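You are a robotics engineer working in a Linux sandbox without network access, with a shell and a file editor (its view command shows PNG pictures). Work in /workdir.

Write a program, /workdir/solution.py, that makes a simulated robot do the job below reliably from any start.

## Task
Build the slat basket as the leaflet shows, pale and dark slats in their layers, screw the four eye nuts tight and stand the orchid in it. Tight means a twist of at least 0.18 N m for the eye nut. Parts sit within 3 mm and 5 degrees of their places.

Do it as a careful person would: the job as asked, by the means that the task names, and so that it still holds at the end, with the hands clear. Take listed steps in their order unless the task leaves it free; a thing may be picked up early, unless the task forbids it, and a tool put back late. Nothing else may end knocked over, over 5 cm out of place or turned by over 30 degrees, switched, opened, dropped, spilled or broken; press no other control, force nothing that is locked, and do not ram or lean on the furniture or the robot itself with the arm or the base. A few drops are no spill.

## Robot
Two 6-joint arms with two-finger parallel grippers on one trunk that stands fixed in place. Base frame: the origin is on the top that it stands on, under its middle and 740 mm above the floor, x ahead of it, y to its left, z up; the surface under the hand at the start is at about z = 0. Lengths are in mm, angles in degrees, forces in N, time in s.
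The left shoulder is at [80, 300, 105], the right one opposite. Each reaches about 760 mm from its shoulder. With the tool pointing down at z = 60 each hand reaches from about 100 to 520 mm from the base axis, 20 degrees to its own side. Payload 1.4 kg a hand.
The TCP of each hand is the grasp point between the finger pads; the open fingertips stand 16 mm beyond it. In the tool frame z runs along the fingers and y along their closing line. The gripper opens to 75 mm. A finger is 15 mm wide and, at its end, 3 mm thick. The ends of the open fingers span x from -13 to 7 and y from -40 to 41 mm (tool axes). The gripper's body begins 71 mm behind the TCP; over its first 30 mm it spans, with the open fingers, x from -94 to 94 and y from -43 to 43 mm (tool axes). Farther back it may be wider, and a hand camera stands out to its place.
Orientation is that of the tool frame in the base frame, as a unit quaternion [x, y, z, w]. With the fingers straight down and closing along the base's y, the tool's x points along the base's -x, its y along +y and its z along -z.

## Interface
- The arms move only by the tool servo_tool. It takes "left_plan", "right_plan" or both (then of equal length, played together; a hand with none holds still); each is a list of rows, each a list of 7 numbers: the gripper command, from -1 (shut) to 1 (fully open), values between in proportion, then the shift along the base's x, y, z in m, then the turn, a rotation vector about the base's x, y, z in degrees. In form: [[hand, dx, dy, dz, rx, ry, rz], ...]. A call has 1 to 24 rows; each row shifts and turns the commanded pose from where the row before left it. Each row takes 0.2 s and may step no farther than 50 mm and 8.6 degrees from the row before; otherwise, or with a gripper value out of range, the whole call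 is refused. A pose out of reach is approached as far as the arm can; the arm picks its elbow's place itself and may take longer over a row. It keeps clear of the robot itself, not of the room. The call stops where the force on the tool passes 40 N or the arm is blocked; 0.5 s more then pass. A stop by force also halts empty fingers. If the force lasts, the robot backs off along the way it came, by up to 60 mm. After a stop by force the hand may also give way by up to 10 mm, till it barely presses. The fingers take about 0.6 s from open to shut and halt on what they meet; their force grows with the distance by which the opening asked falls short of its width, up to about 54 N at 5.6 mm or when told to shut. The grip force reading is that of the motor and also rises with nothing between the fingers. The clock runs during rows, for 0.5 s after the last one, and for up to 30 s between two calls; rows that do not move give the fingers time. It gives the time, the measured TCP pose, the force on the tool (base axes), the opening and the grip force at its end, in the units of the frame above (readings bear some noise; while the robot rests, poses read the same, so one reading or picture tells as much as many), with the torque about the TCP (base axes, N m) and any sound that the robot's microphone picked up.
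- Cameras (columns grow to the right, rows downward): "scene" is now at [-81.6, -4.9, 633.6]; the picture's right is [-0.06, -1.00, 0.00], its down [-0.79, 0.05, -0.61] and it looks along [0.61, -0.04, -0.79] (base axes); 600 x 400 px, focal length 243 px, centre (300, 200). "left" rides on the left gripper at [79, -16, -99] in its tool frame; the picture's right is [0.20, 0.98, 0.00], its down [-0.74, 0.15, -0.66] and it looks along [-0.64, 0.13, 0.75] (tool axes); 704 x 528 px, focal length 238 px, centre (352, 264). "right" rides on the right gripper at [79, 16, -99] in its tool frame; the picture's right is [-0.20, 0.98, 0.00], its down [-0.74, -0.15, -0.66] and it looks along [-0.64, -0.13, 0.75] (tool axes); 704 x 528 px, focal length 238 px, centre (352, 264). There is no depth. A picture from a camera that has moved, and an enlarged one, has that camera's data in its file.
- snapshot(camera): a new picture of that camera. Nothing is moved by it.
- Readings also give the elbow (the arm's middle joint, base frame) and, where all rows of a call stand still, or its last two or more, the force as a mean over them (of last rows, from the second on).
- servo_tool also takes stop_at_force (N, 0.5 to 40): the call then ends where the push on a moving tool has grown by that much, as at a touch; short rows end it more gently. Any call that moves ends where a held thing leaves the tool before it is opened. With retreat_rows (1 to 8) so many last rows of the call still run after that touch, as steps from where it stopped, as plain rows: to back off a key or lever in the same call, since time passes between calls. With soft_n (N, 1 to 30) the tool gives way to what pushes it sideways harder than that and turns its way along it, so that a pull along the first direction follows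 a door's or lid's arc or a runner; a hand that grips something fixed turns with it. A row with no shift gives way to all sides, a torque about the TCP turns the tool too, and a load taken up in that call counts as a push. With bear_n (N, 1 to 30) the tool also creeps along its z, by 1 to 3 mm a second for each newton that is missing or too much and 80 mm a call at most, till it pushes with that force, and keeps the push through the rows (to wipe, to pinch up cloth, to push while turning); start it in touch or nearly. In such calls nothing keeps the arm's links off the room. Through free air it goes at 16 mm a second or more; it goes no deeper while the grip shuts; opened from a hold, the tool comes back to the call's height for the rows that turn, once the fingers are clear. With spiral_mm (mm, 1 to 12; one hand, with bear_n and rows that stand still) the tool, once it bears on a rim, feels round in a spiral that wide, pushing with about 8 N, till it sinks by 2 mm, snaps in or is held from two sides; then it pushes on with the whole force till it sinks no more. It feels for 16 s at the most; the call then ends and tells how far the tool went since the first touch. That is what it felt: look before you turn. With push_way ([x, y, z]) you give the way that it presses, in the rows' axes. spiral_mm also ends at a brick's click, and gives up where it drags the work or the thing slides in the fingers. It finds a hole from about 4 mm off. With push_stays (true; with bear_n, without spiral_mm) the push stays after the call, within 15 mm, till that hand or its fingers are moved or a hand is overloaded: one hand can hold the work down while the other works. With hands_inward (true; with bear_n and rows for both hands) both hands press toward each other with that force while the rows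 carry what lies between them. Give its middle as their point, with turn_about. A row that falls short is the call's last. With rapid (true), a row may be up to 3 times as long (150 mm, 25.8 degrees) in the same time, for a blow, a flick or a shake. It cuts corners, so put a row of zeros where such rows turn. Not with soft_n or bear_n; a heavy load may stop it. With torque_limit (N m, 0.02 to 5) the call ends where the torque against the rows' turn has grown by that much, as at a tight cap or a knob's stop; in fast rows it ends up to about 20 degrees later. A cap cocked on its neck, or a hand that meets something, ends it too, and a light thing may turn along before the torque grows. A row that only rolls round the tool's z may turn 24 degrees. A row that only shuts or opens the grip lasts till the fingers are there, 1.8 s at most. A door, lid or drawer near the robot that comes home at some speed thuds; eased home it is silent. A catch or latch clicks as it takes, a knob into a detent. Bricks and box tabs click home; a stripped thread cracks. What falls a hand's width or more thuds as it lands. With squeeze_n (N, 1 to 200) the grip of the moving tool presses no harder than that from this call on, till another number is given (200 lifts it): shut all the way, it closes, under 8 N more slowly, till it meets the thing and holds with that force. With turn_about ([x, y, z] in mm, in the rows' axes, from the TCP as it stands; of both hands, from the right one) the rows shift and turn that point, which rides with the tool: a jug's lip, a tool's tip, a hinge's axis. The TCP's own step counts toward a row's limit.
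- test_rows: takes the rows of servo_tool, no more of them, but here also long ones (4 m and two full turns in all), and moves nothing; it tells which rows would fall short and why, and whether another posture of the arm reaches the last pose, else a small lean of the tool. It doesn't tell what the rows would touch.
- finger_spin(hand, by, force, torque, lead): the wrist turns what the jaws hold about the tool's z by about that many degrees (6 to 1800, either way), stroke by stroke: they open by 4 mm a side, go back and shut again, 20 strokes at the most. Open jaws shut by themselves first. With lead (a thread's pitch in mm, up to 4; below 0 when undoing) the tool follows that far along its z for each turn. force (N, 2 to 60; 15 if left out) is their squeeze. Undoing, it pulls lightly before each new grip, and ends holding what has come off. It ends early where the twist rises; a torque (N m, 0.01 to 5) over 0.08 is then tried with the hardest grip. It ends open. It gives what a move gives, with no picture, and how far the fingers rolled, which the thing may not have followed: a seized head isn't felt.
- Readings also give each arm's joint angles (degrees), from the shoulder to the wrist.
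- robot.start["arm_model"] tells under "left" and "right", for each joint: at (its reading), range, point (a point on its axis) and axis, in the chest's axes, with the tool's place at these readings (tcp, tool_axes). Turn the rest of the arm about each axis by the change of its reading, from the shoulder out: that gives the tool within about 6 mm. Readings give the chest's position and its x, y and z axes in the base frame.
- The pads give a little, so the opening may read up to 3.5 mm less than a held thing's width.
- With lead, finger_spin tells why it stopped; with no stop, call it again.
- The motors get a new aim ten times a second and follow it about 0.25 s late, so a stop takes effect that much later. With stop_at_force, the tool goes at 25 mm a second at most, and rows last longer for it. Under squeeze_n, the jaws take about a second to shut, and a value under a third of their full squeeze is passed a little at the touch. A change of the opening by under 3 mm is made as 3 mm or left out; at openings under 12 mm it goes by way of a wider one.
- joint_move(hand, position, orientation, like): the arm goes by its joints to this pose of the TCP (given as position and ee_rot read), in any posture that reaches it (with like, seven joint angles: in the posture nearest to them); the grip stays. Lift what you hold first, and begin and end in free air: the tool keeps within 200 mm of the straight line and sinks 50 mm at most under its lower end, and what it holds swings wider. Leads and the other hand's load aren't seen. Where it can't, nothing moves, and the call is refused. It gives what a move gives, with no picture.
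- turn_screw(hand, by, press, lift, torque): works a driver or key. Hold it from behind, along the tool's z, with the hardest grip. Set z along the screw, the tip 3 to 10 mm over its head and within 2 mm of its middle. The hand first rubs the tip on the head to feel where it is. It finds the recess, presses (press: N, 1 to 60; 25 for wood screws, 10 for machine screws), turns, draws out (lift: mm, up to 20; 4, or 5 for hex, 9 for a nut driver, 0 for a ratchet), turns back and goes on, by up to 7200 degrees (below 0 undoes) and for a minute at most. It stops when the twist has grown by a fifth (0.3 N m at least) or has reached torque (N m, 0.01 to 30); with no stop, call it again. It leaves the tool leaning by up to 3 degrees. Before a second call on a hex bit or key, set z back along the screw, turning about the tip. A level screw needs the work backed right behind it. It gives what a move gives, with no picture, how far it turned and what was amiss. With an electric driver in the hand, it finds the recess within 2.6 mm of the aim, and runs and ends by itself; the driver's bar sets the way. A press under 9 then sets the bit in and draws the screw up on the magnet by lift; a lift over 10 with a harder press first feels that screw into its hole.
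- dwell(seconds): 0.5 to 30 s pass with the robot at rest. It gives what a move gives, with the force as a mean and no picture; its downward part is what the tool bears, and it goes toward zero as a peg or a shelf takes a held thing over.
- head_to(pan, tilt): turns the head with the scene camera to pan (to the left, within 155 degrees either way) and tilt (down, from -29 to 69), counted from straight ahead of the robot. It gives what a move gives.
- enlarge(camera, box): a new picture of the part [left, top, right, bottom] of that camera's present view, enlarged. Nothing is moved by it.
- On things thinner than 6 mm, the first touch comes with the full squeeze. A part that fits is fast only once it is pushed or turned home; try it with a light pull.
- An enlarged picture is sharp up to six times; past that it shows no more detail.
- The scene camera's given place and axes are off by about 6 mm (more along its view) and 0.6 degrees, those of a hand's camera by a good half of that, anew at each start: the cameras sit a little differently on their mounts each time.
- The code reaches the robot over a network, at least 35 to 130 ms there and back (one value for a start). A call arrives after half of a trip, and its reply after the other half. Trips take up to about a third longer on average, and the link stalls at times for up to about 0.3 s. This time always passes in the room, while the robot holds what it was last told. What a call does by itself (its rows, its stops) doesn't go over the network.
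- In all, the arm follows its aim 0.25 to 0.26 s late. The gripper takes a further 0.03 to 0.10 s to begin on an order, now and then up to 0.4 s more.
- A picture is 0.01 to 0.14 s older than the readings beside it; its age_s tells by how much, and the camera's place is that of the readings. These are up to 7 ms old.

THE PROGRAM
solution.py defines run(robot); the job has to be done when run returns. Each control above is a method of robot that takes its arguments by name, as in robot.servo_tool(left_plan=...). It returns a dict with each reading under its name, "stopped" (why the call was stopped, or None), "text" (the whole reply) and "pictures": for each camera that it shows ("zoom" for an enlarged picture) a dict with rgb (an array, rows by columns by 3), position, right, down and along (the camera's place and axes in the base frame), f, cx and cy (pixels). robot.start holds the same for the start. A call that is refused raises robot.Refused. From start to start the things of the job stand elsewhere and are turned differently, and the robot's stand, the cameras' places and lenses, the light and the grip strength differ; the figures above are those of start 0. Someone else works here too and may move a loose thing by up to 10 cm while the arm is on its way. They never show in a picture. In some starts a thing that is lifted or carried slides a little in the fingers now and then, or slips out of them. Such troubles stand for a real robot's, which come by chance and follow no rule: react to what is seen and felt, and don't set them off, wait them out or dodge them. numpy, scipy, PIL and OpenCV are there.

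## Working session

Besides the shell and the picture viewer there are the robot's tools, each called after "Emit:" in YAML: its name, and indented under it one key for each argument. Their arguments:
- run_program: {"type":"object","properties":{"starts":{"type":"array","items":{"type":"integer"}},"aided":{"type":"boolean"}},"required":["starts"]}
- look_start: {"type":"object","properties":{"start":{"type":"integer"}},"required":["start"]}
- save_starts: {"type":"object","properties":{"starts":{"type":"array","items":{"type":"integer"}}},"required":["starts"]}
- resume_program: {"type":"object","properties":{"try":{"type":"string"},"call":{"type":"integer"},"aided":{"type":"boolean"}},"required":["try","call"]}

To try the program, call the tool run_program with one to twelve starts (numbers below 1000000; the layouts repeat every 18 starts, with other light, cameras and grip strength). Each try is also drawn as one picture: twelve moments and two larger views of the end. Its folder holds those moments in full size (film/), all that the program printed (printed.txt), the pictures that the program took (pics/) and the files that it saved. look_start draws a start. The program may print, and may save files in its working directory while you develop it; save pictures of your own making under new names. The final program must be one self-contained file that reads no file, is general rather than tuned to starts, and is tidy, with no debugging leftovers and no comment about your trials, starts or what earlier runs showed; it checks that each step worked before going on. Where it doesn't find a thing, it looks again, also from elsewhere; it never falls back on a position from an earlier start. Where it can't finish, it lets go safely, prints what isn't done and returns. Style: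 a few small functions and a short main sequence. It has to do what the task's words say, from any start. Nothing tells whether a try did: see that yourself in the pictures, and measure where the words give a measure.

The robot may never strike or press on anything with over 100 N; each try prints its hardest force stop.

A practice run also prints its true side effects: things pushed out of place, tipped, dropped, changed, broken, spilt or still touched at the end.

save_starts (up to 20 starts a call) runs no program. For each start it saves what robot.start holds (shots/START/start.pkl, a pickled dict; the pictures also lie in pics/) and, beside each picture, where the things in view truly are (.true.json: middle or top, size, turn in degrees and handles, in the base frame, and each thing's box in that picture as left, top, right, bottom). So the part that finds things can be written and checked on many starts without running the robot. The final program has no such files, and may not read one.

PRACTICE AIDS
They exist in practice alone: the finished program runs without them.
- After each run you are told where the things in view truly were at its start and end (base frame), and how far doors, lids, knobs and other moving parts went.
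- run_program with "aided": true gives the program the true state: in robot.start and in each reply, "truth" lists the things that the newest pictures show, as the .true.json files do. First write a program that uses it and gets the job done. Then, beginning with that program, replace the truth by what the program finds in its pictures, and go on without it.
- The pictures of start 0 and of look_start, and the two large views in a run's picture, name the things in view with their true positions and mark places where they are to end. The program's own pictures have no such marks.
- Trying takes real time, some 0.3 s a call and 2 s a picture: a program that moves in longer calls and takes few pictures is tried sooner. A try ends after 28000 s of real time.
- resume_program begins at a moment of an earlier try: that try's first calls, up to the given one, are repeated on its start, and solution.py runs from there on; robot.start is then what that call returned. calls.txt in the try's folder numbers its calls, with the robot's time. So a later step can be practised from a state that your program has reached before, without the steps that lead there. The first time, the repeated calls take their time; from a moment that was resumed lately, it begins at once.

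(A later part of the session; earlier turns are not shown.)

```bash
cd /workdir/dev; cat src/30_things.py
```

```text
# ---------------------------------------------------------------- the things of the job

SLAT, HOLE_RADIUS = np.array([0, 0, 0, 80.1, 8.85, 7.0]), 4.0
BOARD_TOP, ROD_PLACE, ROD_TOP, ROD_RADIUS, PITCH_OF_LAYERS = 7.8, 62.0, 128.8, 2.8, 14.0
FLOOR_TOP = BOARD_TOP + 2 * PITCH_OF_LAYERS
RODS = grid((-ROD_PLACE, ROD_PLACE), (-ROD_PLACE, ROD_PLACE), [ROD_TOP])
JIG_BOXES = np.array(
    [[0, 0, BOARD_TOP / 2, 108.1, 108.1, BOARD_TOP / 2, PALE]]
    + [[a * 79.7, b * 63.1, BOARD_TOP + 6, 7, 18.1, 6, PALE] for a in (-1, 1) for b in (-1, 1)]
    + [[a * 63.3, b * 88.2, BOARD_TOP + 6, 23.3, 7, 6, PALE] for a in (-1, 1) for b in (-1, 1)]
    + [[a * ROD_PLACE, 0, BOARD_TOP + 7, 8.8, 80.2, 7, DARK] for a in (-1, 1)]
    + [[0, b * 27, FLOOR_TOP - 7, 70.5, 6.6, 7, DARK] for b in (-1, 0, 1)])
BASE_BOXES_FROM = 9
HOLES = grid((-ROD_PLACE, ROD_PLACE), [0], [SLAT[5]])
THREADS = [(rod - [0, 0, 16], rod - [0, 0, 2], ROD_RADIUS) for rod in RODS]
RING, TUBE, COLLAR, COLLAR_TOP, NUT_FOOT = 11.0, 3.0, 9.0, -15.0, -25.0  # heights from the ring's middle
POT_FOOT, POT_WAIST, POT_RIM, POT_HEIGHT, ORCHID_HEIGHT = 21.0, 22.5, 26.0, 73.0, 146.0


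def nut_distance(P):
    """How far points in an eye nut's frame lie outside of it."""
    x, y, z = np.moveaxis(P, -1, 0)
    ring = np.hypot(np.hypot(x, z) - RING, y) - TUBE
    side = np.hypot(x, y) - COLLAR + np.maximum(z - COLLAR_TOP, 0)
    return np.minimum(ring, np.maximum(side, np.maximum(NUT_FOOT - z, z - COLLAR_TOP - 3.5)))


def pot_edges(view, X):
    eye = inv(X)[:3, 3]
    return plain_outline(view, X, np.r_[cone_rims((0, 0, 2), (0, 0, 52), (POT_FOOT, POT_WAIST), eye, 16),
                                        end_rims(POT_FOOT, 0, -1, eye)], BLACK)


def collar_edges(view, X):
    """The upper rim of a nut's collar, but for the part behind the ring."""
    out = circle(1, 0, 60)
    out = out[out[:, :2] @ unit(inv(X)[:2, 3]) > -0.5]
    return plain_outline(view, X, np.stack([COLLAR * out + [0, 0, COLLAR_TOP], np.cross(AXES[2], out), out], 1), GREY)


class Kind:
    """A sort of loose thing in one pose of rest; inside are points on it at rest, outside points on the bench round it."""

    def __init__(self, name, tone, edges, box, rest, inside, outside):
        self.name, self.tone, self.edges, self.box, self.rest = name, tone, edges, np.array(box, float), rest
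        self.inside, self.outside = inside, outside
        self.skin = self.box[:3] + grid(*(np.linspace(-half, half, 2 + int(half / 4)) for half in self.box[3:]))

    def likeness(self, view, P):
        uv = view.spots(P)
        return np.where(view.shows(uv), view.tone(self.tone, uv), 0.4).astype(np.float32)

    def closely(self, view, T):
        """The pose from a close view, in which even the bench's height may be found a little off."""
        return T

    def in_hand(self, view, T):
        return Fit(view, T, self.edges, spread([4, 0.5, 2.5], [1, 2, 1]), (16, 12, 8, 5, 3))


class Outlined(Kind):
    """A kind that is found by its outline, after moves (along, across, yaw) have been tried from a likely spot."""

    def __init__(self, moves, *rest):
        super().__init__(*rest)
        self.moves = moves

    def find(self, view, spot):
        """The resting pose near this spot that agrees best with the picture, and how well."""
        along, across, yaw = self.moves.T[..., None]

        def likeness(P):
            flat = spot[0] + 1j * spot[1] + np.exp(1j * yaw) * (P[:, 0] + along + 1j * (P[:, 1] + across))
            return self.likeness(view, np.dstack([flat.real, flat.imag, np.broadcast_to(P[:, 2], flat.shape)])).mean(1)

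        scores = likeness(self.inside) - likeness(self.outside)
        along, across, yaw = self.moves[scores.argmax()]
        guess = level(spot[0], spot[1], 0, yaw) @ shift(along, across) @ self.rest
        if scores.max() < 0.45:
            return guess, 0.0
        reach = np.clip(4 * view.f / apart(view.pose, guess), 3, 16)
        fit = Fit(view, guess, self.edges, resting(guess), (reach, reach, max(reach / 2, 2), 2))
        return fit.pose, scores.max() * fit.share * (fit.share > 0.5)

    def closely(self, view, T):
        return Fit(view, T, self.edges, resting(T, height=3.0), (6, 4, 3, 2)).pose


class Slats(Outlined):
    """From near by, a slat's ends are often out of view, and its holes tell where it is along its length."""

    def close_edges(self, view, X):
        sides, out = box_rims(SLAT, inv(X)[:3, 3], 2.5, 2.0 / view.f), circle(1, 0, 28)
        holes = [np.stack([hole + HOLE_RADIUS * out, np.cross(AXES[2], out), -out], 1) for hole in HOLES]
        return plain_outline(view, X, np.concatenate([sides, *holes]), self.tone,
                             np.repeat([ANY, SHADE], [len(sides), 2 * len(out)]))

    def onto_holes(self, view, T, reach=30):
        """The pose slid along the slat to where its holes fall best on dark spots in the wood."""
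        slides = np.arange(-reach, reach + 0.1, 1.0)
        inner, outer = (view.spots(apply(T, slides[:, None, None, None] * AXES[0] + HOLES[:, None] + circle(r, 0, 10)))
                        for r in (HOLE_RADIUS - 1.5, HOLE_RADIUS + 1.8))
        darker = np.clip(view.tone(SHADE, inner) - view.tone(SHADE, outer), -0.3, 0.3) * view.tone(self.tone, outer)
        scores = (darker * view.shows(inner) * view.shows(outer)).mean(-1).sum(-1)
        return T @ shift(slides[scores.argmax()] * (scores.max() > 0.1))

    def closely(self, view, T):
        return Fit(view, self.onto_holes(view, T), self.close_edges, resting(T, height=3.0), (6, 4, 3, 2)).pose

    def in_hand(self, view, T):
        fits = [Fit(view, self.onto_holes(view, T @ pose(ry(pitch * DEG))), self.close_edges,
                    spread([4, 0.3, 2.5], [0.5, 3, 0.3]), (16, 12, 8, 5, 3)) for pitch in (0, -8, 8, -16, 16)]
        return max(fits, key=lambda fit: fit.count * (fit.share - 0.5))


def nut_votes(T, eye, P):
    """For the rays through the points P: where a nut at T looks grey (+) and where what lies round it shows (-).

    What faces the bench mirrors it and tells nothing."""
    P = apply(inv(T), P)
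    rays = unit(P - apply(inv(T), eye))
    along = (P[..., None, :] + np.arange(-21, 22, 1.4)[:, None] * rays[..., None, :]).astype(np.float32)
    gaps = nut_distance(along)
    hit = np.take_along_axis(along, (gaps < 0).argmax(-1)[..., None, None], -2)
    normal = unit(nut_distance(hit + 0.3 * AXES) - nut_distance(hit - 0.3 * AXES))
    upward = (rays - 2 * (rays * normal).sum(-1, keepdims=True) * normal) @ T[2, :3] > -0.2
    grey, around = (gaps.min(-1) < 0) & upward, (gaps.min(-1) > 0) & (gaps.min(-1) < 5)
    return (grey / max(grey.sum(), 1) - 1.5 * around / around.sum()).astype(np.float32)


class Nuts(Kind):
    def find(self, view, spot):
        """The resting pose near this spot that agrees best with the picture, and how well."""
        middle = apply(self.rest, self.box[:3])
        starts = [shift(*(view.ground(view.spots(spot), middle[2] + above) - middle)[:2]) @ self.rest for above in (0, 12)]
        T, score = max((self.match(view, T, 3.0, 8, range(0, 360, 30)) for T in starts), key=lambda found: found[1])
        for least, cell, reach, turns in ((0.27, 2.5, 3, range(0, 360, 15)), (0.38, 1.0, 4, range(-12, 13, 4))):
            T, score = self.match(view, T, cell, reach, turns) if score > least else (T, 0.0)
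        return T, score * (score > 0.44)

    def match(self, view, T, cell, reach, turns):
        """Try these turns about the vertical and shifts by up to reach cells across the line of sight."""
        eye, middle = view.pose[:3, 3], apply(T, self.box[:3])
        side = unit(np.cross(middle - eye, AXES[2]))
        ways, count = cell * np.array([side, unit(np.cross(middle - eye, side))]), int(24 / cell) + reach
        P = middle + np.dstack(np.mgrid[-count:count + 1, -count:count + 1]) @ ways
        poses = [level(*middle, turn * DEG) @ shift(*-middle) @ T for turn in turns]
        patch, window = self.likeness(view, P), P[reach:-reach, reach:-reach]
        scores = np.array([cv2.matchTemplate(patch, nut_votes(X, eye, window), cv2.TM_CCORR) for X in poses])
        weights = scores - scores.max() + 0.02
        near = np.argwhere(weights > 0)
        near = near[np.abs(near - np.unravel_index(scores.argmax(), scores.shape)).max(1) <= 2]
        k, *place = np.average(near, 0, weights[tuple(near.T)])
        moved = view.ground(view.spots(middle + (np.array(place) - reach) @ ways), middle[2])
        return level(*moved, np.interp(k, range(len(turns)), turns) * DEG) @ shift(*-middle) @ T, scores.max()


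def slat_kind(name, tone):
    beside = np.r_[grid(range(-60, 61, 24), (-21, 21), [7]), grid((-96, -91, 91, 96), [0], [7])]
    return Slats(grid(range(-72, 73, 6), (-4, 0, 4), np.arange(0, 180, 3) * DEG),
                 name, tone, lambda view, X: outline(view, X, np.r_[SLAT, tone][None], step=2.5),
                 SLAT, shift(z=7), grid(np.linspace(-76, 76, 10), (-5, 5), [7]), beside)


SLATS = {PALE: slat_kind("pale slat", PALE), DARK: slat_kind("dark slat", DARK)}
NUT_BOX, NUT_PARTS = [0, 0, -5.5, 14, 9, 19.5], ([0, 0, 0, 14, 4.5, 14], [0, 0, -19, 9, 9, 6])
NUT = Nuts("eye nut", GREY, collar_edges, NUT_BOX, pose(ry(-102 * DEG) @ rz(90 * DEG), (0, 0, 5.3)),
           np.r_[circle(RING, 6, 10), grid((15, 20), (-3, 3), [15])], circle(27, 0, 12) + [5, 0, 0])
UPRIGHT_NUT = Nuts("eye nut", GREY, collar_edges, NUT_BOX, shift(z=-NUT_FOOT),
                   circle(RING, 0, 10)[:, [0, 2, 1]] - [0, 0, NUT_FOOT], circle(27, 0, 12))
ORCHID = Outlined(grid(range(-60, 61, 3), range(-60, 61, 3), [0]),
                  "orchid", BLACK, pot_edges, [0, 0, ORCHID_HEIGHT / 2, 36, 36, ORCHID_HEIGHT / 2], pose(),
                  np.concatenate([circle(17, z, 6) for z in (3, 15, 30, 45)]),
                  np.concatenate([circle(r, z, 12) for r, z in ((28, 0), (36, 0), (33, 30))]))

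STOCK = {"pale slat": 8, "dark slat": 6, "eye nut": 4, "orchid": 1}
AS_SUPPLIED = (*SLATS.values(), NUT, ORCHID)
KINDS = (*AS_SUPPLIED, UPRIGHT_NUT)


class Thing:
    def __init__(self, kind, T, score=1.0):
        self.kind, self.pose, self.score, self.failures, self.stays_free = kind, T, score, 0, False

    def is_gone(self, view):
        """Whether a view shows the bare bench in its place."""
        uv = view.spots(apply(self.pose @ inv(self.kind.rest), self.kind.inside))
        return np.mean(view.shows(uv) * (view.tone(TABLE, uv) > 0.6)) > 0.6

    def covers(self, point, margin):
        return (np.abs(apply(inv(self.pose), point) - self.kind.box[:3]) < self.kind.box[3:] + margin).all()

    def clashes(self, other):
        line = np.linspace(-1, 1, 9)[:, None] * AXES[0] * (other.kind.box[3] - 5) + other.kind.box[:3]
        return any(self.covers(point, 3) for point in apply(other.pose, line))


def merged(things):
    """The things without those that clash with one that was seen better."""
    kept = []
    for thing in sorted(things, key=lambda t: -t.score):
        if not any(other.clashes(thing) or thing.clashes(other) for other in kept):
            kept.append(thing)
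    return kept


def likely_spots(view, tone, centre, radius, cell=3.0):
    """Places on the table where this tone stands out from its surroundings, the clearest first."""
    steps = np.arange(-radius, radius + 1, cell)
    P = np.dstack([*np.meshgrid(centre[0] + steps, centre[1] + steps), np.full((len(steps),) * 2, 7.0)])
    uv = view.spots(P)
    shown = view.shows(uv) & (np.linalg.norm(P - view.pose[:3, 3], axis=-1) < 2.4 * view.pose[2, 3])
    like = np.where(shown, view.tone(tone, uv), 0).astype(np.float32)
    peak = cv2.GaussianBlur(like, (0, 0), 7 / cell) - cv2.GaussianBlur(like, (0, 0), 35 / cell)
    tops = (peak > 0.25) & (peak == cv2.dilate(peak, np.ones((11, 11))))
    return P[tops][np.argsort(-peak[tops])]


def resting(T, height=1.2):
    """The information, in a thing's own frame, that it rests on the table near the pose T."""
    axes = np.kron(np.eye(2), T[:3, :3])
    return axes.T @ spread([8, 8, height], [0.3, 0.3, 8]) @ axes


def on_the_bench(view, kind, T):
    """Whether the bench shows round a thing, as it does not round a drawing of it."""
    uv = view.spots(apply(T @ inv(kind.rest), kind.outside * [1.2, 1.2, 0]))
    return view.shows(uv) @ (view.tone(TABLE, uv) - 0.25) > 0


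def sightings(view, kind, centre, radius):
    """The things of one kind that a view shows on the table round this centre."""
    found = []
    for spot in likely_spots(view, kind.tone, centre, radius)[:40]:
        if any(thing.covers(spot, 12) for thing in found):
            continue
        T, score = kind.find(view, spot)
        if score > 0 and on_the_bench(view, kind, T):
            found.append(Thing(kind, T, score))
    return found
```

```bash
cd /workdir/dev; cat src/40_arm.py
```

```text
# ---------------------------------------------------------------- an arm

APEX = np.array([6.0, 1.5, TIP])  # the fingertip's corner that the hand's camera sees foremost
JOINTS, STAND, CAMERA = slice(0, 18), slice(18, 24), slice(24, 30)
USUAL_ERRORS = np.r_[np.zeros(6), 0, 0.08, 0.08, 0.55, 1.5, 0, 0, 0, 0, 0.15, 0, 0, np.zeros(12)]
ERROR_RANGES = np.r_[0.7, 1.2, 1.2, 4, 3, 4,  # the joints' offsets
                     0.01, 0.06, 0.1, 0.3, 0.6, 0.01,  # their sag for each N m
                     0.01, 0.1, 0.01, 0.2, 0.1, 0.05,  # their play toward the load
                     20, 6, 4, DEG, DEG, 1e-4,  # the foot's shift and lean
                     2.5, 2.5, 5, 0.35 * DEG, 0.35 * DEG, 0.35 * DEG]  # the camera's place on the hand
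JOINT_PLAY = np.array([0.15, 0.06, 0.06, 0.08, 0.1, 0.1]) * DEG
RUN_UP = np.array([1.2, 0, 0, 0, 1.5, 1.5]) * DEG
PARKED = np.array([0, -15, 94, 81, 90, 0]) * DEG


class Arm:
    """One arm. Its motors' readings are off by errors that are learnt from pictures.

    Methods take and give true poses. As the motors read poses, sent is their command, and aim is where
    it is expected to take them against friction."""

    def __init__(self, robot, hand):
        self.robot, self.hand, self.reply = robot, hand, robot.start
        self.picture = robot.start["pictures"][hand]
        self.tint, self.mount = table_hue(self.picture["rgb"]), inv(self.read()) @ given_pose(self.picture)
        self.expected, self.certainty = USUAL_ERRORS.copy(), np.diag(ERROR_RANGES ** -2.0)
        self.aim = self.sent = self.read()
        self.opening, self.mask_margin, self.parked = OPEN, 7.0, PARKED
        self.held, self.held_width = None, 0.0  # the kind of the thing in the hand with its pose there, and its width
        self.set_errors(USUAL_ERRORS)

    def set_errors(self, errors):
        self.errors, self.foot = errors, FOOT[self.hand] + errors[STAND][:3]
        self.stand = shift(*FOOT[self.hand]) @ nudge(errors[STAND]) @ shift(*-FOOT[self.hand])
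        self.camera = self.mount @ nudge(errors[CAMERA])

    def value(self, name):
        return np.array(self.reply[f"{self.hand}_{name}"], float)

    def read(self):
        return pose(Rot.from_quat(self.value("ee_rot")).as_matrix(), self.value("position"))

    def error_terms(self, q):
        load = weight_torques(self.hand, q + DEG * self.errors[:6])
        return DEG * np.c_[np.eye(6), np.diag(load), np.diag(np.tanh(load / 0.05))]

    def true_joints(self, q):
        return q + self.error_terms(q) @ self.errors[JOINTS]

    def motor_joints(self, true):
        q = true - DEG * self.errors[:6]
        for _ in range(2):
            q = q + true - self.true_joints(q)
        return q

    def chain(self, q):
        places, axes, T = chain(self.hand, q)
        return apply(self.stand, places), axes @ self.stand[:3, :3].T, self.stand @ T

    def fk(self, q):
        return self.stand @ fk(self.hand, q)

    def ik(self, T):
        return ik(self.hand, inv(self.stand) @ T)

    def joints(self):
        return self.true_joints(ik(self.hand, self.read()))

    def where(self):
        return self.fk(self.joints())

    def leeway(self, q):
        return min(leeway(q), leeway(q - DEG * self.errors[:6]))

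    def camera_gap(self, q):
        return camera_gap(self.hand, q - DEG * self.errors[:6]) if q[2] > 110 * DEG else np.inf

    def lens(self, T, opening):
        """What the hand's camera would see from this tool pose."""
        lens = Lens(self.picture, T @ self.camera)
        for hull in hand_hulls(opening):
            lens.hide(apply(T, hull))
        return lens

    def zoom_box(self, T, points, margin):
        """The part of the picture that holds these points, with a margin in pixels."""
        h, w = self.picture["rgb"].shape[:2]
        uv = Lens(self.picture, T @ self.camera).spots(points).clip(0, [w, h])
        low, high = uv.min(0) - margin, uv.max(0) + margin
        size = np.array([4, 3]) * int(np.clip(max((high - low) / [4, 3]), w / 24 + 1, w / 4))
        corner = np.clip((low + high - size) / 2, 0, [w, h] - size).astype(int)
        return [*corner.tolist(), *(corner + size).tolist()]

    def shoot(self, box=None):
        if box is None:
            return self.robot.snapshot(camera=self.hand)["pictures"][self.hand]
        return self.robot.enlarge(camera=self.hand, box=box)["pictures"]["zoom"]

    def look(self, points=None, margin=12):
        """A view from the hand's camera, enlarged to these points if any are given, with the hand left out."""
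        T = self.where()
        view = View(self.shoot(None if points is None else self.zoom_box(T, points, margin)),
                    T @ self.camera, self.tint)
        for hull in hand_hulls(self.value("width")):
            view.hide(apply(T, hull), self.mask_margin)
        DEV.view(self, view)  #DBG
        return view

    def rows_to(self, T):
        """The rows that take the aim to a pose, as few as may be."""
        start, grip = self.aim, float(np.clip(2 * self.opening / OPEN - 1, -1, 1))
        count = int(max(apart(start, T) / 48, turned(start, T) / (8.4 * DEG))) + 1
        for goal in (between(start, T, (k + 1) / count) for k in range(count)):
            step = np.round(goal[:3, 3] - self.aim[:3, 3], 1)
            turn = np.round(Rot.from_matrix(goal[:3, :3] @ self.aim[:3, :3].T).as_rotvec(degrees=True), 2)
            self.aim, self.sent = (pose(Rot.from_rotvec(turn * DEG).as_matrix() @ X[:3, :3], X[:3, 3] + step)
                                   for X in (self.aim, self.sent))
            yield [grip, *(step / 1000).tolist(), *turn.tolist()]

    def play(self, joints, **options):
        """Send the motors through these joint angles, a row each. Gives the reason of a stop, if any."""
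        rows = (row for q in joints for row in self.rows_to(fk(self.hand, q)))
        while some := list(itertools.islice(rows, 24)):
            self.reply = self.robot.servo_tool(**{self.hand + "_plan": some}, **options)
            if self.reply["stopped"] or "out of reach" in self.reply["text"]:
                self.aim = self.sent = self.read()
                say("stop", self.hand, self.reply["stopped"] or [l for l in self.reply["text"].split("\n") if "out of reach" in l])  #DBG
                return self.reply["stopped"] or "its way is out of reach"
            if "leant" in self.reply["text"]: say("LEANT", [l for l in self.reply["text"].split("\n") if "leant" in l])  #DBG
        return None

    def make_up(self, share):
        """From now on send the motors farther by this share of what they lag behind."""
        if apart(self.sent, self.read()) > 16:
            raise Mishap(f"the {self.hand} arm is held up")
        self.aim = between(self.aim, self.read(), share)

    def start_afresh(self):
        """In free air: stop making up for any lag, and notice where the robot has cut the command short."""
        if apart(self.sent, self.read()) > 10 or turned(self.sent, self.read()) > 3 * DEG:
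            say("RESYNC", apart(self.sent, self.read()), turned(self.sent, self.read()) / DEG)  #DBG
            self.sent = self.read()
        self.aim = self.sent

    def paced(self, waypoints, steps):
        """Motor joint angles along true waypoints, the tool going so many mm a row (and turning to match)."""
        joints = np.array([ik(self.hand, self.aim)] + [self.motor_joints(q) for q in waypoints])
        poses = [fk(self.hand, q) for q in joints]
        rows = [max(apart(A, B), 300 * turned(A, B), 150 * np.abs(a - b).max()) / step + 1e-6
                for A, B, a, b, step in zip(poses, poses[1:], joints, joints[1:], np.resize(steps, len(waypoints)))]
        clock = np.r_[0, np.cumsum(rows)]
        ticks = np.linspace(0, clock[-1], int(clock[-1]) + 2)[1:]
        return list(np.array([np.interp(ticks, clock, column) for column in joints.T]).T)

    def follow(self, waypoints, steps, **options):
        joints = self.paced(waypoints, steps)
        stop = self.play(joints + joints[-1:], **options)
        if stop:
            raise Mishap(f"the {self.hand} arm was stopped: {stop}")
        if self.has_lost_load():
            raise Mishap(f"the {self.held[0].name} slipped out of the hand")

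    def has_lost_load(self):
        return self.held and self.value("width") < min(self.held_width - 3, 0.6 * self.held_width)

    def line_to(self, T):
        start = self.fk(self.true_joints(ik(self.hand, self.aim)))
        return [self.ik(between(start, T, share)) for share in np.linspace(0, 1, 9)[1:]]

    def straight(self, T, step=10.0, **options):
        self.follow(self.line_to(T), step, **options)

    def set_jaws(self, opening, rows=3):
        self.opening = opening
        self.play([ik(self.hand, self.aim)] * rows)
        return float(self.value("width"))

    def settle(self, T, step, within):
        """Go straight to T, and send the motors farther where the tool is left behind."""
        self.straight(T, step)
        for _ in range(2):
            say("  settle", self.where()[:3, 3] - T[:3, 3], self.value("contact_force"))  #DBG
            if apart(self.where(), T) > within:
                self.make_up(0.8)
                self.straight(T, 2.0)

    def arrive(self, T, within, marks=((0, 0, 0),), tries=4):
        """Come down to T with each joint turning the same way every time, and make up for what friction holds back,
        till these points of the tool's frame stand over their places."""
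        for _ in range(tries):
            self.follow([self.ik(shift(z=10) @ T) + RUN_UP, self.ik(shift(z=3) @ T), self.ik(T)], [8, 4, 2])
            off = np.linalg.norm((apply(self.where(), marks) - apply(T, marks)) * [1, 1, 0.35], axis=1).max()
            say("  arrive", off, (apply(self.where(), marks) - apply(T, marks)).ravel())  #DBG
            self.make_up(np.clip(off / 3, 0.4, 0.9))
            if off < within:
                break


# ---------------------------------------------------------------- calibration

def twists_of(places, axes, B):
    """The motions, in the frame B, of a unit turn about each of these axes, as columns."""
    places, axes = apply(inv(B), places), axes @ B[:3, :3]
    return np.c_[np.cross(places, axes), axes].T


def motions_of(T, B):
    """The motions, in the frame B, of unit shifts along and turns about the axes of T, as columns."""
    turns = twists_of(np.tile(T[:3, 3], (3, 1)), T[:3, :3].T, B)
    return np.c_[np.r_[turns[3:], np.zeros((3, 3))], turns]


def pose_doubt(arm, q, B):
    """The covariance, in the frame B, that the joints' play gives to what the hand's camera sees."""
    J = twists_of(*arm.chain(q)[:2], B) * JOINT_PLAY
    return J @ J.T + np.linalg.inv(spread(0.25, 0.04))


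class Calibration:
    """Finds the arms' errors and the jig's pose that agree best with all sightings of the jig."""

    def __init__(self, arms):
        self.arms, self.sights, self.jig = arms, [], None

    def add(self, arm, fit, rounds=2):
        if self.jig is None:
            self.jig = level(*fit.pose[:2, 3], 0, heading(fit.pose))
        doubt = np.linalg.inv(fit.gained + spread(30, 10)) + pose_doubt(arm, arm.joints(), fit.pose)
        self.sights.append((arm, ik(arm.hand, arm.read()), fit.seen, np.linalg.inv(doubt)))
        for _ in range(rounds):
            self.improve()

    def residual(self, arm, q, seen):
        """How far the jig should lie from where it was seen, and how that changes with the arm's errors."""
        places, axes, T = arm.chain(arm.true_joints(q))
        camera = T @ arm.camera
        J = np.c_[twists_of(places, axes, self.jig) @ arm.error_terms(q),
                  motions_of(shift(*arm.foot), self.jig), motions_of(camera, self.jig)]
        return twist(inv(camera @ seen) @ self.jig), -J

    def improve(self):
        own = {arm: slice(3 + 30 * k, 33 + 30 * k) for k, arm in enumerate(self.arms)}
        H, g = 1e-9 * np.eye(63), np.zeros(63)
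        for arm in self.arms:
            H[own[arm], own[arm]], g[own[arm]] = arm.certainty, arm.certainty @ (arm.expected - arm.errors)
        for arm, q, seen, weight in self.sights:
            J = np.c_[np.eye(6)[:, [0, 1, 5]], np.zeros((6, 60))]
            miss, J[:, own[arm]] = self.residual(arm, q, seen)
            weight = weight / np.sqrt(1 + miss @ weight @ miss / 30)
            H, g = H + J.T @ weight @ J, g - J.T @ weight @ miss
        step = np.linalg.solve(H, g)
        self.jig = self.jig @ level(step[0], step[1], 0, step[2])
        for arm in self.arms:
            arm.set_errors(arm.errors + step[own[arm]])


def fingertips(arm):
    return np.concatenate(both_fingers(APEX[None], arm.value("width")))


def apex_pixel(bright, expected, way):
    """The foremost point of the dark finger that points this way near the expected pixel."""
    uv = np.dstack(np.meshgrid(np.arange(bright.shape[1]), np.arange(bright.shape[0])))
    near, ahead = np.linalg.norm(uv - expected, axis=-1) < 0.13 * bright.shape[1], (uv - expected) @ way
    finger, behind = np.percentile(bright[near & (ahead < 0)], 4), np.median(bright[near])
    _, labels, stats, _ = cv2.connectedComponentsWithStats((near & (bright < 0.6 * finger + 0.4 * behind)).astype(np.uint8))
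    dark = labels == 1 + stats[1:, cv2.CC_STAT_AREA].argmax()
    tip = uv[dark & (ahead > ahead[dark].max() - 2.5)].mean(0)
    return tip + way * (ahead[dark].max() - (tip - expected) @ way + 0.5)


def learn_fingertips(arm, pictures):
    """Correct the camera's place on the hand by the fingertips, the one thing that is dark in all these pictures."""
    bright = cv2.GaussianBlur(np.sort([p["rgb"].max(-1) for p in pictures], axis=0)[-2].astype(np.float32), (0, 0), 1)
    tips = fingertips(arm)

    def spots(error, points=tips):
        return Lens(pictures[0], arm.mount @ nudge(error)).spots(points)

    error = arm.errors[CAMERA]
    ways = unit(spots(error) - spots(error, tips * [0, 1.1, 0]))
    found = np.array([apex_pixel(bright, spot, way) for spot, way in zip(spots(error), ways)])
    DEV.tips(arm, bright, found)  #DBG
    J = np.array([(spots(error + 1e-4 * e) - spots(error)).ravel() / 1e-4 for e in np.eye(6)]).T
    miss, noise = (found - spots(error)).ravel() + J @ error, 0.6 * pictures[0]["f"] / 800
    weight = np.linalg.inv(noise ** 2 * np.eye(4) + 0.3 ** 2 * J[:, :3] @ J[:, :3].T)
    certainty = arm.certainty[CAMERA, CAMERA] + J.T @ weight @ J
    estimate = np.linalg.solve(certainty, J.T @ weight @ miss)
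    if (miss - J @ estimate) @ weight @ miss < 40:
        arm.expected[CAMERA], arm.certainty[CAMERA, CAMERA], arm.mask_margin = estimate, certainty, 1.5
    say("tips", arm.hand, error[:3], estimate[:3], (miss - J @ estimate) @ weight @ miss)  #DBG
```

```bash
cd /workdir/dev; cat src/50_site.py src/60_survey.py
```

```text
# ---------------------------------------------------------------- the bench and what is on it

CELL, MAP_CORNER, MAP_SIZE = 4.0, np.array([-160.0, -1000.0]), (270, 500)
MAP = np.dstack([*np.meshgrid(*(c + CELL * np.arange(n) for c, n in zip(MAP_CORNER, MAP_SIZE)), indexing="ij"),
                 np.zeros(MAP_SIZE)])
WALL_WAYS = circle(1, 0, 120)[np.r_[-37:-22, -7:8], :2]  # the walls stand behind the bench and to its right
LEAFLET_LEAN, GUARD = 0.4, 35.0  # the robot keeps its arms this much farther apart than they are wide
HEAD_POST = (shift(-80, 0, 300), np.array([0, 0, 300.0]), 55.0)


def solid(T, box, radius=0.0):
    """An obstacle: a box in the frame T, with its corners rounded."""
    return T @ shift(*box[:3]), np.maximum(np.array(box[3:6]) - radius, 0), radius


def distances(solids, P):
    """The distance from each point to the nearest of the solids."""
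    frames, halves, radii = (np.array(column) for column in zip(*solids))
    out = np.abs((P - frames[:, None, :3, 3]) @ frames[:, :3, :3]) - halves[:, None]
    return (np.linalg.norm(np.maximum(out, 0), axis=-1) + np.minimum(out.max(-1), 0) - radii[:, None]).min(0)


def large_parts(mask, least, width):
    """The mask without what is narrower than so many cells, and without its parts under this area (mm^2)."""
    disc = cv2.getStructuringElement(cv2.MORPH_ELLIPSE, (width, width))
    _, labels, stats, _ = cv2.connectedComponentsWithStats(cv2.morphologyEx(mask.astype(np.uint8), cv2.MORPH_OPEN, disc))
    return (labels > 0) & (stats[labels, cv2.CC_STAT_AREA] * CELL ** 2 > least)


def signed_distance(mask):
    outside, inside = (cv2.distanceTransform(m.astype(np.uint8), cv2.DIST_L2, 5) for m in (~mask, mask))
    return CELL * (np.minimum(outside, 250) - inside - 0.5)


class Site:
    """The arms, the jig with what is built in it, the loose things and the fixed obstacles."""

    def __init__(self, robot):
        self.robot, self.arms = robot, [Arm(robot, hand) for hand in SIDE]
        self.calibration = Calibration(self.arms)
        self.things, self.built, self.move = [], [], None
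        self.seen, self.bare = np.zeros((2, *MAP_SIZE))
        self.bench, self.room = np.zeros(MAP_SIZE, bool), np.full((2, *MAP_SIZE), 999.0, np.float32)
        self.feet = np.any([(np.abs(MAP - foot)[..., :2] < [85, 130]).all(-1) for foot in FOOT.values()], 0)
        self.walls = np.full(len(WALL_WAYS), 9999.0)
        self.dice = np.random.default_rng(0)

    @property
    def jig(self):
        return self.calibration.jig

    @property
    def builder(self):
        """The arm that is nearer to the jig."""
        return min(self.arms, key=lambda arm: np.linalg.norm(arm.foot - self.jig[:3, 3]))

    def other(self, arm):
        return self.arms[arm is self.arms[0]]

    def unused(self, name):
        return STOCK[name] - sum(kind.name == name for kind, _ in self.built)

    def sightings(self, view, kinds, centre, radius):
        """The loose things in a view. The jig's wood is hidden only after the nuts, which show well against it."""
        found = []
        for metal, solids in ((True, self.jig_metal()), (False, self.jig_solids())):
            for T, half, rounding in solids:
                view.hide(apply(T, corners(np.r_[0, 0, 0, half + rounding])), 2)
            for kind in kinds:
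                if (kind.tone == GREY) == metal and self.unused(kind.name):
                    found += sightings(view, kind, centre, radius)
        return [thing for thing in found if np.abs(inv(self.jig) @ thing.pose)[:2, 3].max() > JIG_BOXES[0, 3] - 5]

    def list_things(self, found):
        """Keep of each sort as many as there should be, the best seen."""
        found = merged([t for t in found if (self.walls - WALL_WAYS @ t.pose[:2, 3]).min() > 0])
        self.things = [t for name in STOCK for t in [t for t in found if t.kind.name == name][:self.unused(name)]]

    def jig_boxes(self):
        """The jig, the basket's base and the slats laid so far, in the jig's frame."""
        laid = [np.r_[T[:3, 3], np.abs(T[:3, :3]) @ SLAT[3:], kind.tone] for kind, T in self.built if kind.tone in SLATS]
        return np.vstack([JIG_BOXES, *laid])

    def jig_edges(self, view, X):
        return outline(view, X, self.jig_boxes(), THREADS)

    def basket_edges(self, view, X):
        return outline(view, X, self.jig_boxes(), THREADS, first=BASE_BOXES_FROM)

    def jig_metal(self):
        rods = [solid(self.jig, [x, y, z / 2, 3, 3, z / 2], 3) for x, y, z in RODS]
        return rods + [solid(self.jig @ T, box, 3) for kind, T in self.built if kind is UPRIGHT_NUT for box in NUT_PARTS]

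    def jig_solids(self):
        orchid = [solid(self.jig @ T, kind.box) for kind, T in self.built if kind is ORCHID]
        return [solid(self.jig, box) for box in self.jig_boxes()] + self.jig_metal() + orchid

    def arm_balls(self, arm, q=None):
        places, _, T = arm.chain(arm.joints() if q is None else q)
        hand = balls(apply(T, [[-35, 0, -90], [-20, 0, -25], [60, 0, -100], [-44, 0, -150]]), 68)
        return np.r_[link_balls(places), hand, balls([arm.foot - [0, 0, 55]], 75)]

    def obstacles(self, arm, but=None, parked=False):
        """All that an arm has to keep clear of, with the other arm as it stands or as it will be parked."""
        other, out = self.other(arm), [HEAD_POST, solid(shift(*arm.foot), [-20, 0, -95, 0, 0, 0], 55)]
        out += [(shift(*b[:3]), np.zeros(3), b[3] + GUARD) for b in self.arm_balls(other, other.parked if parked else None)]
        out += [solid(t.pose, t.kind.box, 30 * (t.kind is ORCHID)) for t in self.things if t is not but]
        return out + (self.jig_solids() if self.jig is not None else [])

    def on_bench(self, P):
        return pixels(np.uint8(self.bench), (P[:, :2] - MAP_CORNER)[None, :, ::-1] / CELL).all()

    def room_at(self, P):
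        """The distance from points to the walls, to the leaflet, which leans back, and to plants, which spread upward."""
        leaflet, plants = (pixels(room, (P[:, :2] - P[:, 2:] * [lean, 0] - MAP_CORNER)[None, :, ::-1] / CELL)[0]
                           for room, lean in zip(self.room, (LEAFLET_LEAN, 0)))
        leaves = np.interp(P[:, 2], (70, 200, 330, 430), (0, 100, 100, 0))
        return np.min([(self.walls - P[:, :2] @ WALL_WAYS.T).min(1), leaflet, plants - leaves], 0)

    def clearance(self, arm, q, opening, solids, load=None):
        """The least distance from the arm at these joint angles, with a load (kind, pose in hand), to anything."""
        places, _, T = arm.chain(q)
        hand, links = hand_balls(arm.hand, opening), link_balls(places)[3:]
        own = np.r_[np.c_[apply(T, hand[:, :3]), hand[:, 3]], links]
        over_table = 3 + 4 * (own[:, 2] - own[:, 3]).min()
        if load:
            own = np.r_[own, balls(apply(T @ load[1], load[0].skin), 0)]
        middle = apply(T, [-20, 0, -50])
        near = [s for s in solids if np.linalg.norm(s[0][:3, 3] - middle) < 190 + np.linalg.norm(s[1]) + s[2]]
        to_solids = min((distances(near or solids[:1], own[:, :3]) - own[:, 3]).min(),
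                        (distances(solids, links[:, :3]) - links[:, 3]).min())
        return min(over_table, to_solids, (self.room_at(own[:, :3]) - own[:, 3]).min(), arm.camera_gap(q))

    def hide_robot(self, view, arm):
        for ball in self.arm_balls(self.other(arm)):
            if apply(inv(view.pose), ball[:3])[2] > 70:
                view.hide(corners(np.r_[ball[:3], np.full(3, 0.8 * ball[3])]))
        for each in self.arms:
            view.hide(corners(np.r_[each.foot[:2], 0, 55, 118, 4]))

    def chart(self, lens, bare):
        """Note where a picture shows the bench bare, and with that how far off the walls are at the least."""
        uv = lens.spots(MAP)
        shown = lens.shows(uv) & (np.linalg.norm(MAP - lens.pose[:3, 3], axis=-1) < 2.8 * lens.pose[2, 3])
        self.seen += shown
        self.bare += shown & (pixels(bare, uv) > 0)
        self.bench = large_parts(self.bare > 0.3 * self.seen, 9000, 5)
        self.walls = (MAP[self.bench | self.feet][:, :2] @ WALL_WAYS.T).max(0)

    def chart_tall_things(self):
        """What hides the bench from nearly all sides is tall, and the largest such thing is the leaflet."""
        hull = cv2.convexHull(np.argwhere(self.bench)[:, ::-1].astype(np.int32))
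        self.bench = (cv2.fillConvexPoly(np.zeros(MAP_SIZE, np.uint8), hull, 1) > 0) & ~self.feet
        tall = large_parts(self.bench & (MAP[..., 0] > 150) & (self.bare < 0.3 * self.seen), 900, 7)
        leaflet = large_parts(tall, 30000, 1)
        self.room = np.array([signed_distance(leaflet), signed_distance(tall & ~leaflet)])


# ---------------------------------------------------------------- getting about

def posture(arm, azimuth, lift, tilt):
    """Joint angles that hold the hand as high as it goes with this lean of the upper arm and tilt of the tool."""
    return DEG * np.array([-SIDE[arm.hand] * azimuth, lift, 99 - tilt - lift, 81, 90, 0])


def azimuth_of(arm, point):
    return np.arctan2(*(point - arm.foot)[1::-1]) / DEG


def check_route(site, arm, stations, solids, ends):
    """Close waypoints along the stations and their clearances, or None where the way gets too tight."""
    legs = [np.linspace(a, b, int(np.abs((b - a) * [450, 450, 450, 280, 220, 130]).max() / 14) + 2)[1:]
            for a, b in zip(stations, stations[1:])]
    waypoints, gaps = np.concatenate(legs), {}
    for k in site.dice.permutation(len(waypoints)):
        gaps[k] = site.clearance(arm, waypoints[k], arm.value("width"), solids, arm.held)
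        T = arm.fk(waypoints[k])
        if gaps[k] < min(22, *(gap - 1.5 + 0.12 * apart(T, end) for gap, end in ends)):
            return None
    return waypoints, np.array([gaps[k] for k in range(len(waypoints))])


def detours(site, arm, start, goal):
    """Lists of stations from start to goal, roughly the shortest first."""
    def raised(q, share):
        return q + share * np.r_[0, (posture(arm, 0, -10, 22) - q)[1:4], 0, 0]

    yield [start, goal]
    for a, b in sorted(grid(*2 * [(0, 0.15, 0.3, 0.6, 1)]).tolist(), key=sum)[1:]:
        yield [start, raised(start, a), raised(goal, b), goal]
    for _ in range(150):
        a, b = (raised(q, site.dice.uniform(0, 0.4)) + site.dice.normal(0, 7 * DEG, 6) for q in (start, goal))
        if min(arm.leeway(a), arm.leeway(b)) > 1:
            yield [start, a, raised(a, 0.8), raised(b, 0.8), b, goal]


def travel(site, arm, goal):
    """Take the arm to these joint angles, clear of everything and the slower the nearer things are."""
    arm.start_afresh()
    start, solids = arm.joints(), site.obstacles(arm)
    ends = [(site.clearance(arm, q, arm.value("width"), solids, arm.held), arm.fk(q)) for q in (start, goal)]
    for stations in detours(site, arm, start, goal):
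        route = check_route(site, arm, stations, solids, ends)
        if route:
            gaps = np.pad(route[1], 3, "edge")
            return arm.follow(route[0], np.clip([0.6 * gaps[k:k + 7].min() for k in range(len(route[0]))], 6, 36))
    raise Mishap(f"no clear way was found for the {arm.hand} arm")


def park(site, arm):
    if np.abs(arm.joints() - arm.parked).max() > 4 * DEG:
        travel(site, arm, arm.parked)


def choose_parking(site, arm):
    """Park the arm as far outward as there is room."""
    for azimuth in range(10, 51, 10):
        q = np.r_[-azimuth * DEG, PARKED[1:]]
        if site.clearance(arm, q, OPEN, [HEAD_POST]) < 40:
            break
        arm.parked = q


# ---------------------------------------------------------------- looking round

JIG_HULL = np.r_[corners(JIG_BOXES[0]), RODS]


def raise_hands(site):
    """Leave the start pose upward and back, before anything is known of the bench."""
    for arm in site.arms:
        azimuth = azimuth_of(arm, arm.chain(arm.joints())[0][4])
        arm.straight(shift(z=20) @ arm.where())
        for goal in (posture(arm, azimuth, 10, 22), posture(arm, azimuth, -15, 20), PARKED):
            arm.follow(np.linspace(arm.joints(), goal, 8)[1:], 25)


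def board_guesses(view):
    """Poses of the jig from the large wooden patches of a view, allowing for a camera that is some degrees off."""
    uv = view.spots(MAP)
    shown = view.shows(uv) & (np.linalg.norm(MAP - view.pose[:3, 3], axis=-1) < 2.8 * view.pose[2, 3])
    wood = cv2.blur((shown * (view.tone(PALE, uv) + view.tone(DARK, uv))).astype(np.float32), (5, 5)) > 0.6
    patches = cv2.morphologyEx(wood.astype(np.uint8), cv2.MORPH_OPEN, cv2.getStructuringElement(cv2.MORPH_ELLIPSE, (19, 19)))
    for contour in cv2.findContours(patches, cv2.RETR_EXTERNAL, cv2.CHAIN_APPROX_SIMPLE)[0]:
        middle, size, angle = cv2.minAreaRect(MAP[contour[:, 0, 1], contour[:, 0, 0], :2].astype(np.float32))
        if 140 < min(size) and max(size) < 360:
            for quarter, turn, far in grid((0, 90), (-6, 0, 6), (0.9, 1, 1.1)):
                X = inv(view.pose) @ level(*middle, 0, ((angle + quarter + 90) % 180 - 90 + turn) * DEG)
                yield view.pose @ pose(X[:3, :3], far * X[:3, 3])


def find_jig(site, arm):
    """Look round till the jig shows, and take the arm's first bearing from it."""
    for azimuth, lift, tilt in ((25, -5, 22), (50, 5, 26), (5, -5, 22), (35, 12, 32), (65, 5, 26), (25, -15, 14)):
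        travel(site, arm, posture(arm, -SIDE[arm.hand] * azimuth, lift, tilt))
        view = arm.look()
        site.hide_robot(view, arm)
        guesses = [slide(view, guess, site.jig_edges, 14) for guess in board_guesses(view)]
        if not guesses:
            continue
        fit = best_fit(view, guesses, site.jig_edges, spread(20, 6), (8, 8, 5, 4, 2))
        say("find_jig", arm.hand, azimuth, fit.share, fit.count, fit.pose[:3, 3])  #DBG
        if fit.share > 0.5:
            if site.jig is not None and np.cos(heading(fit.pose) - heading(site.jig)) < 0:
                fit.pose = fit.pose @ level(0, 0, 0, np.pi)
            view = arm.look(apply(fit.pose, JIG_HULL))
            fit = Fit(view, fit.pose, site.jig_edges, spread(10, 4), (6, 4, 3, 2))
            if fit.share > 0.55:
                return site.calibration.add(arm, fit, rounds=5)
    raise Mishap(f"the {arm.hand} hand's camera did not find the jig")


def calibration_postures(site, arm, count):
    """Postures that differ widely, stay near the shoulder and well above the bench, and show the jig."""
    solids, options = site.obstacles(arm), []
    marks = apply(site.jig, grid(*2 * [(-100, -50, 0, 50, 100)], [10]))
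    for _ in range(1500):
        swing, r, z, yaw, tilt, lean = site.dice.uniform([-8, 200, 190, -80, 5, -25], [75, 370, 300, 80, 45, 25])
        T = level(*arm.foot[:2], 0, -SIDE[arm.hand] * swing * DEG) @ pose(pointing(yaw, tilt, lean), (r, 0, z))
        q = arm.ik(T)
        if len(options) < 90 and arm.leeway(q) > 3 and q[1] > -18 * DEG:
            lens = arm.lens(T, OPEN)
            if lens.shows(lens.spots(marks), 25).mean() > 0.7 and site.clearance(arm, q, OPEN, solids) > 45:
                options.append(q)
    chosen = [arm.joints()]
    for _ in range(count if options else 0):
        chosen.append(max(options, key=lambda q: min(np.linalg.norm((q - c) * [2.5, 2, 2, 2, 1.5, 1]) for c in chosen)))
    return chosen[1:]


def calibrate(site, arm):
    """Learn the arm's errors from views of the jig, and its camera's place from the fingertips."""
    box, tip_pictures, good = arm.zoom_box(pose(), fingertips(arm), 36), [], 0
    for q in calibration_postures(site, arm, 11):
        travel(site, arm, q)
        tip_pictures.append(arm.shoot(box))
        view = arm.look(apply(site.jig, JIG_HULL), 35 if good < 5 else 12)
        guess = slide(view, site.jig, site.jig_edges, 40 if good < 5 else 16)
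        fit = Fit(view, guess, site.jig_edges, spread(10, 4), (12, 10, 8, 5, 3, 2))
        say("  cal", arm.hand, round(fit.share, 2), fit.count, twist(inv(site.jig) @ fit.pose) / [1, 1, 1, DEG, DEG, DEG])  #DBG
        if fit.share > 0.55:
            site.calibration.add(arm, fit, rounds=3)
            good += 1
    if good < 4:
        raise Mishap(f"the {arm.hand} hand's camera saw too little of the jig")
    learn_fingertips(arm, tip_pictures)
    for _ in range(3):
        site.calibration.improve()


def sweep(site, arm, stagger):
    """Views of the bench from near and from high postures, swinging only as far as it is known to be clear."""
    h, w = arm.picture["rgb"].shape[:2]
    far_part = np.array([[0.24 * w, 0.06 * h], [0.76 * w, 0.58 * h]])
    outward = SIDE[arm.hand] * np.array([0, 25, 50, 75, 100, -25, -50, -72]) + stagger
    park(site, site.other(arm))
    for k, azimuth in enumerate(outward):
        for lift, tilt, part in ((-15, 13, None), (8, 30, far_part))[k % 2 * (k < 5):]:
            q = posture(arm, azimuth, lift, tilt)
            if k == 0 or site.clearance(arm, q, OPEN, site.obstacles(arm)) > 20:
                travel(site, arm, q)
                view = arm.look(None if part is None else arm.lens(arm.where(), OPEN).ground(part, 0), 0)
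                site.hide_robot(view, arm)
                yield view


def take_stock(site, views):
    """List the loose things that these views show, and chart the bench."""
    found, charts, kinds = [], [], KINDS if site.things else AS_SUPPLIED
    for view in views:
        found += site.sightings(view, kinds, view.pose[:2, 3], 700)
        site.things = [thing for thing in site.things if not thing.is_gone(view)]
        charts.append((view.lens(), np.uint8(cv2.blur(view.like[..., TABLE], (4, 4)) > 0.8)))
        site.chart(*charts[-1])
        DEV.keep("survey", [view])  #DBG
    site.list_things(found + site.things)
    site.seen[:] = site.bare[:] = 0
    for lens, bare in charts:
        for thing in site.things:
            lens.hide(apply(thing.pose, corners(thing.kind.box)), 8)
        site.chart(lens, bare)
    site.chart_tall_things()


def survey(site, stagger=0):
    """Look over the whole bench with both hands."""
    take_stock(site, (view for arm in site.arms for view in sweep(site, arm, stagger)))
    for arm in site.arms:
        choose_parking(site, arm)
```

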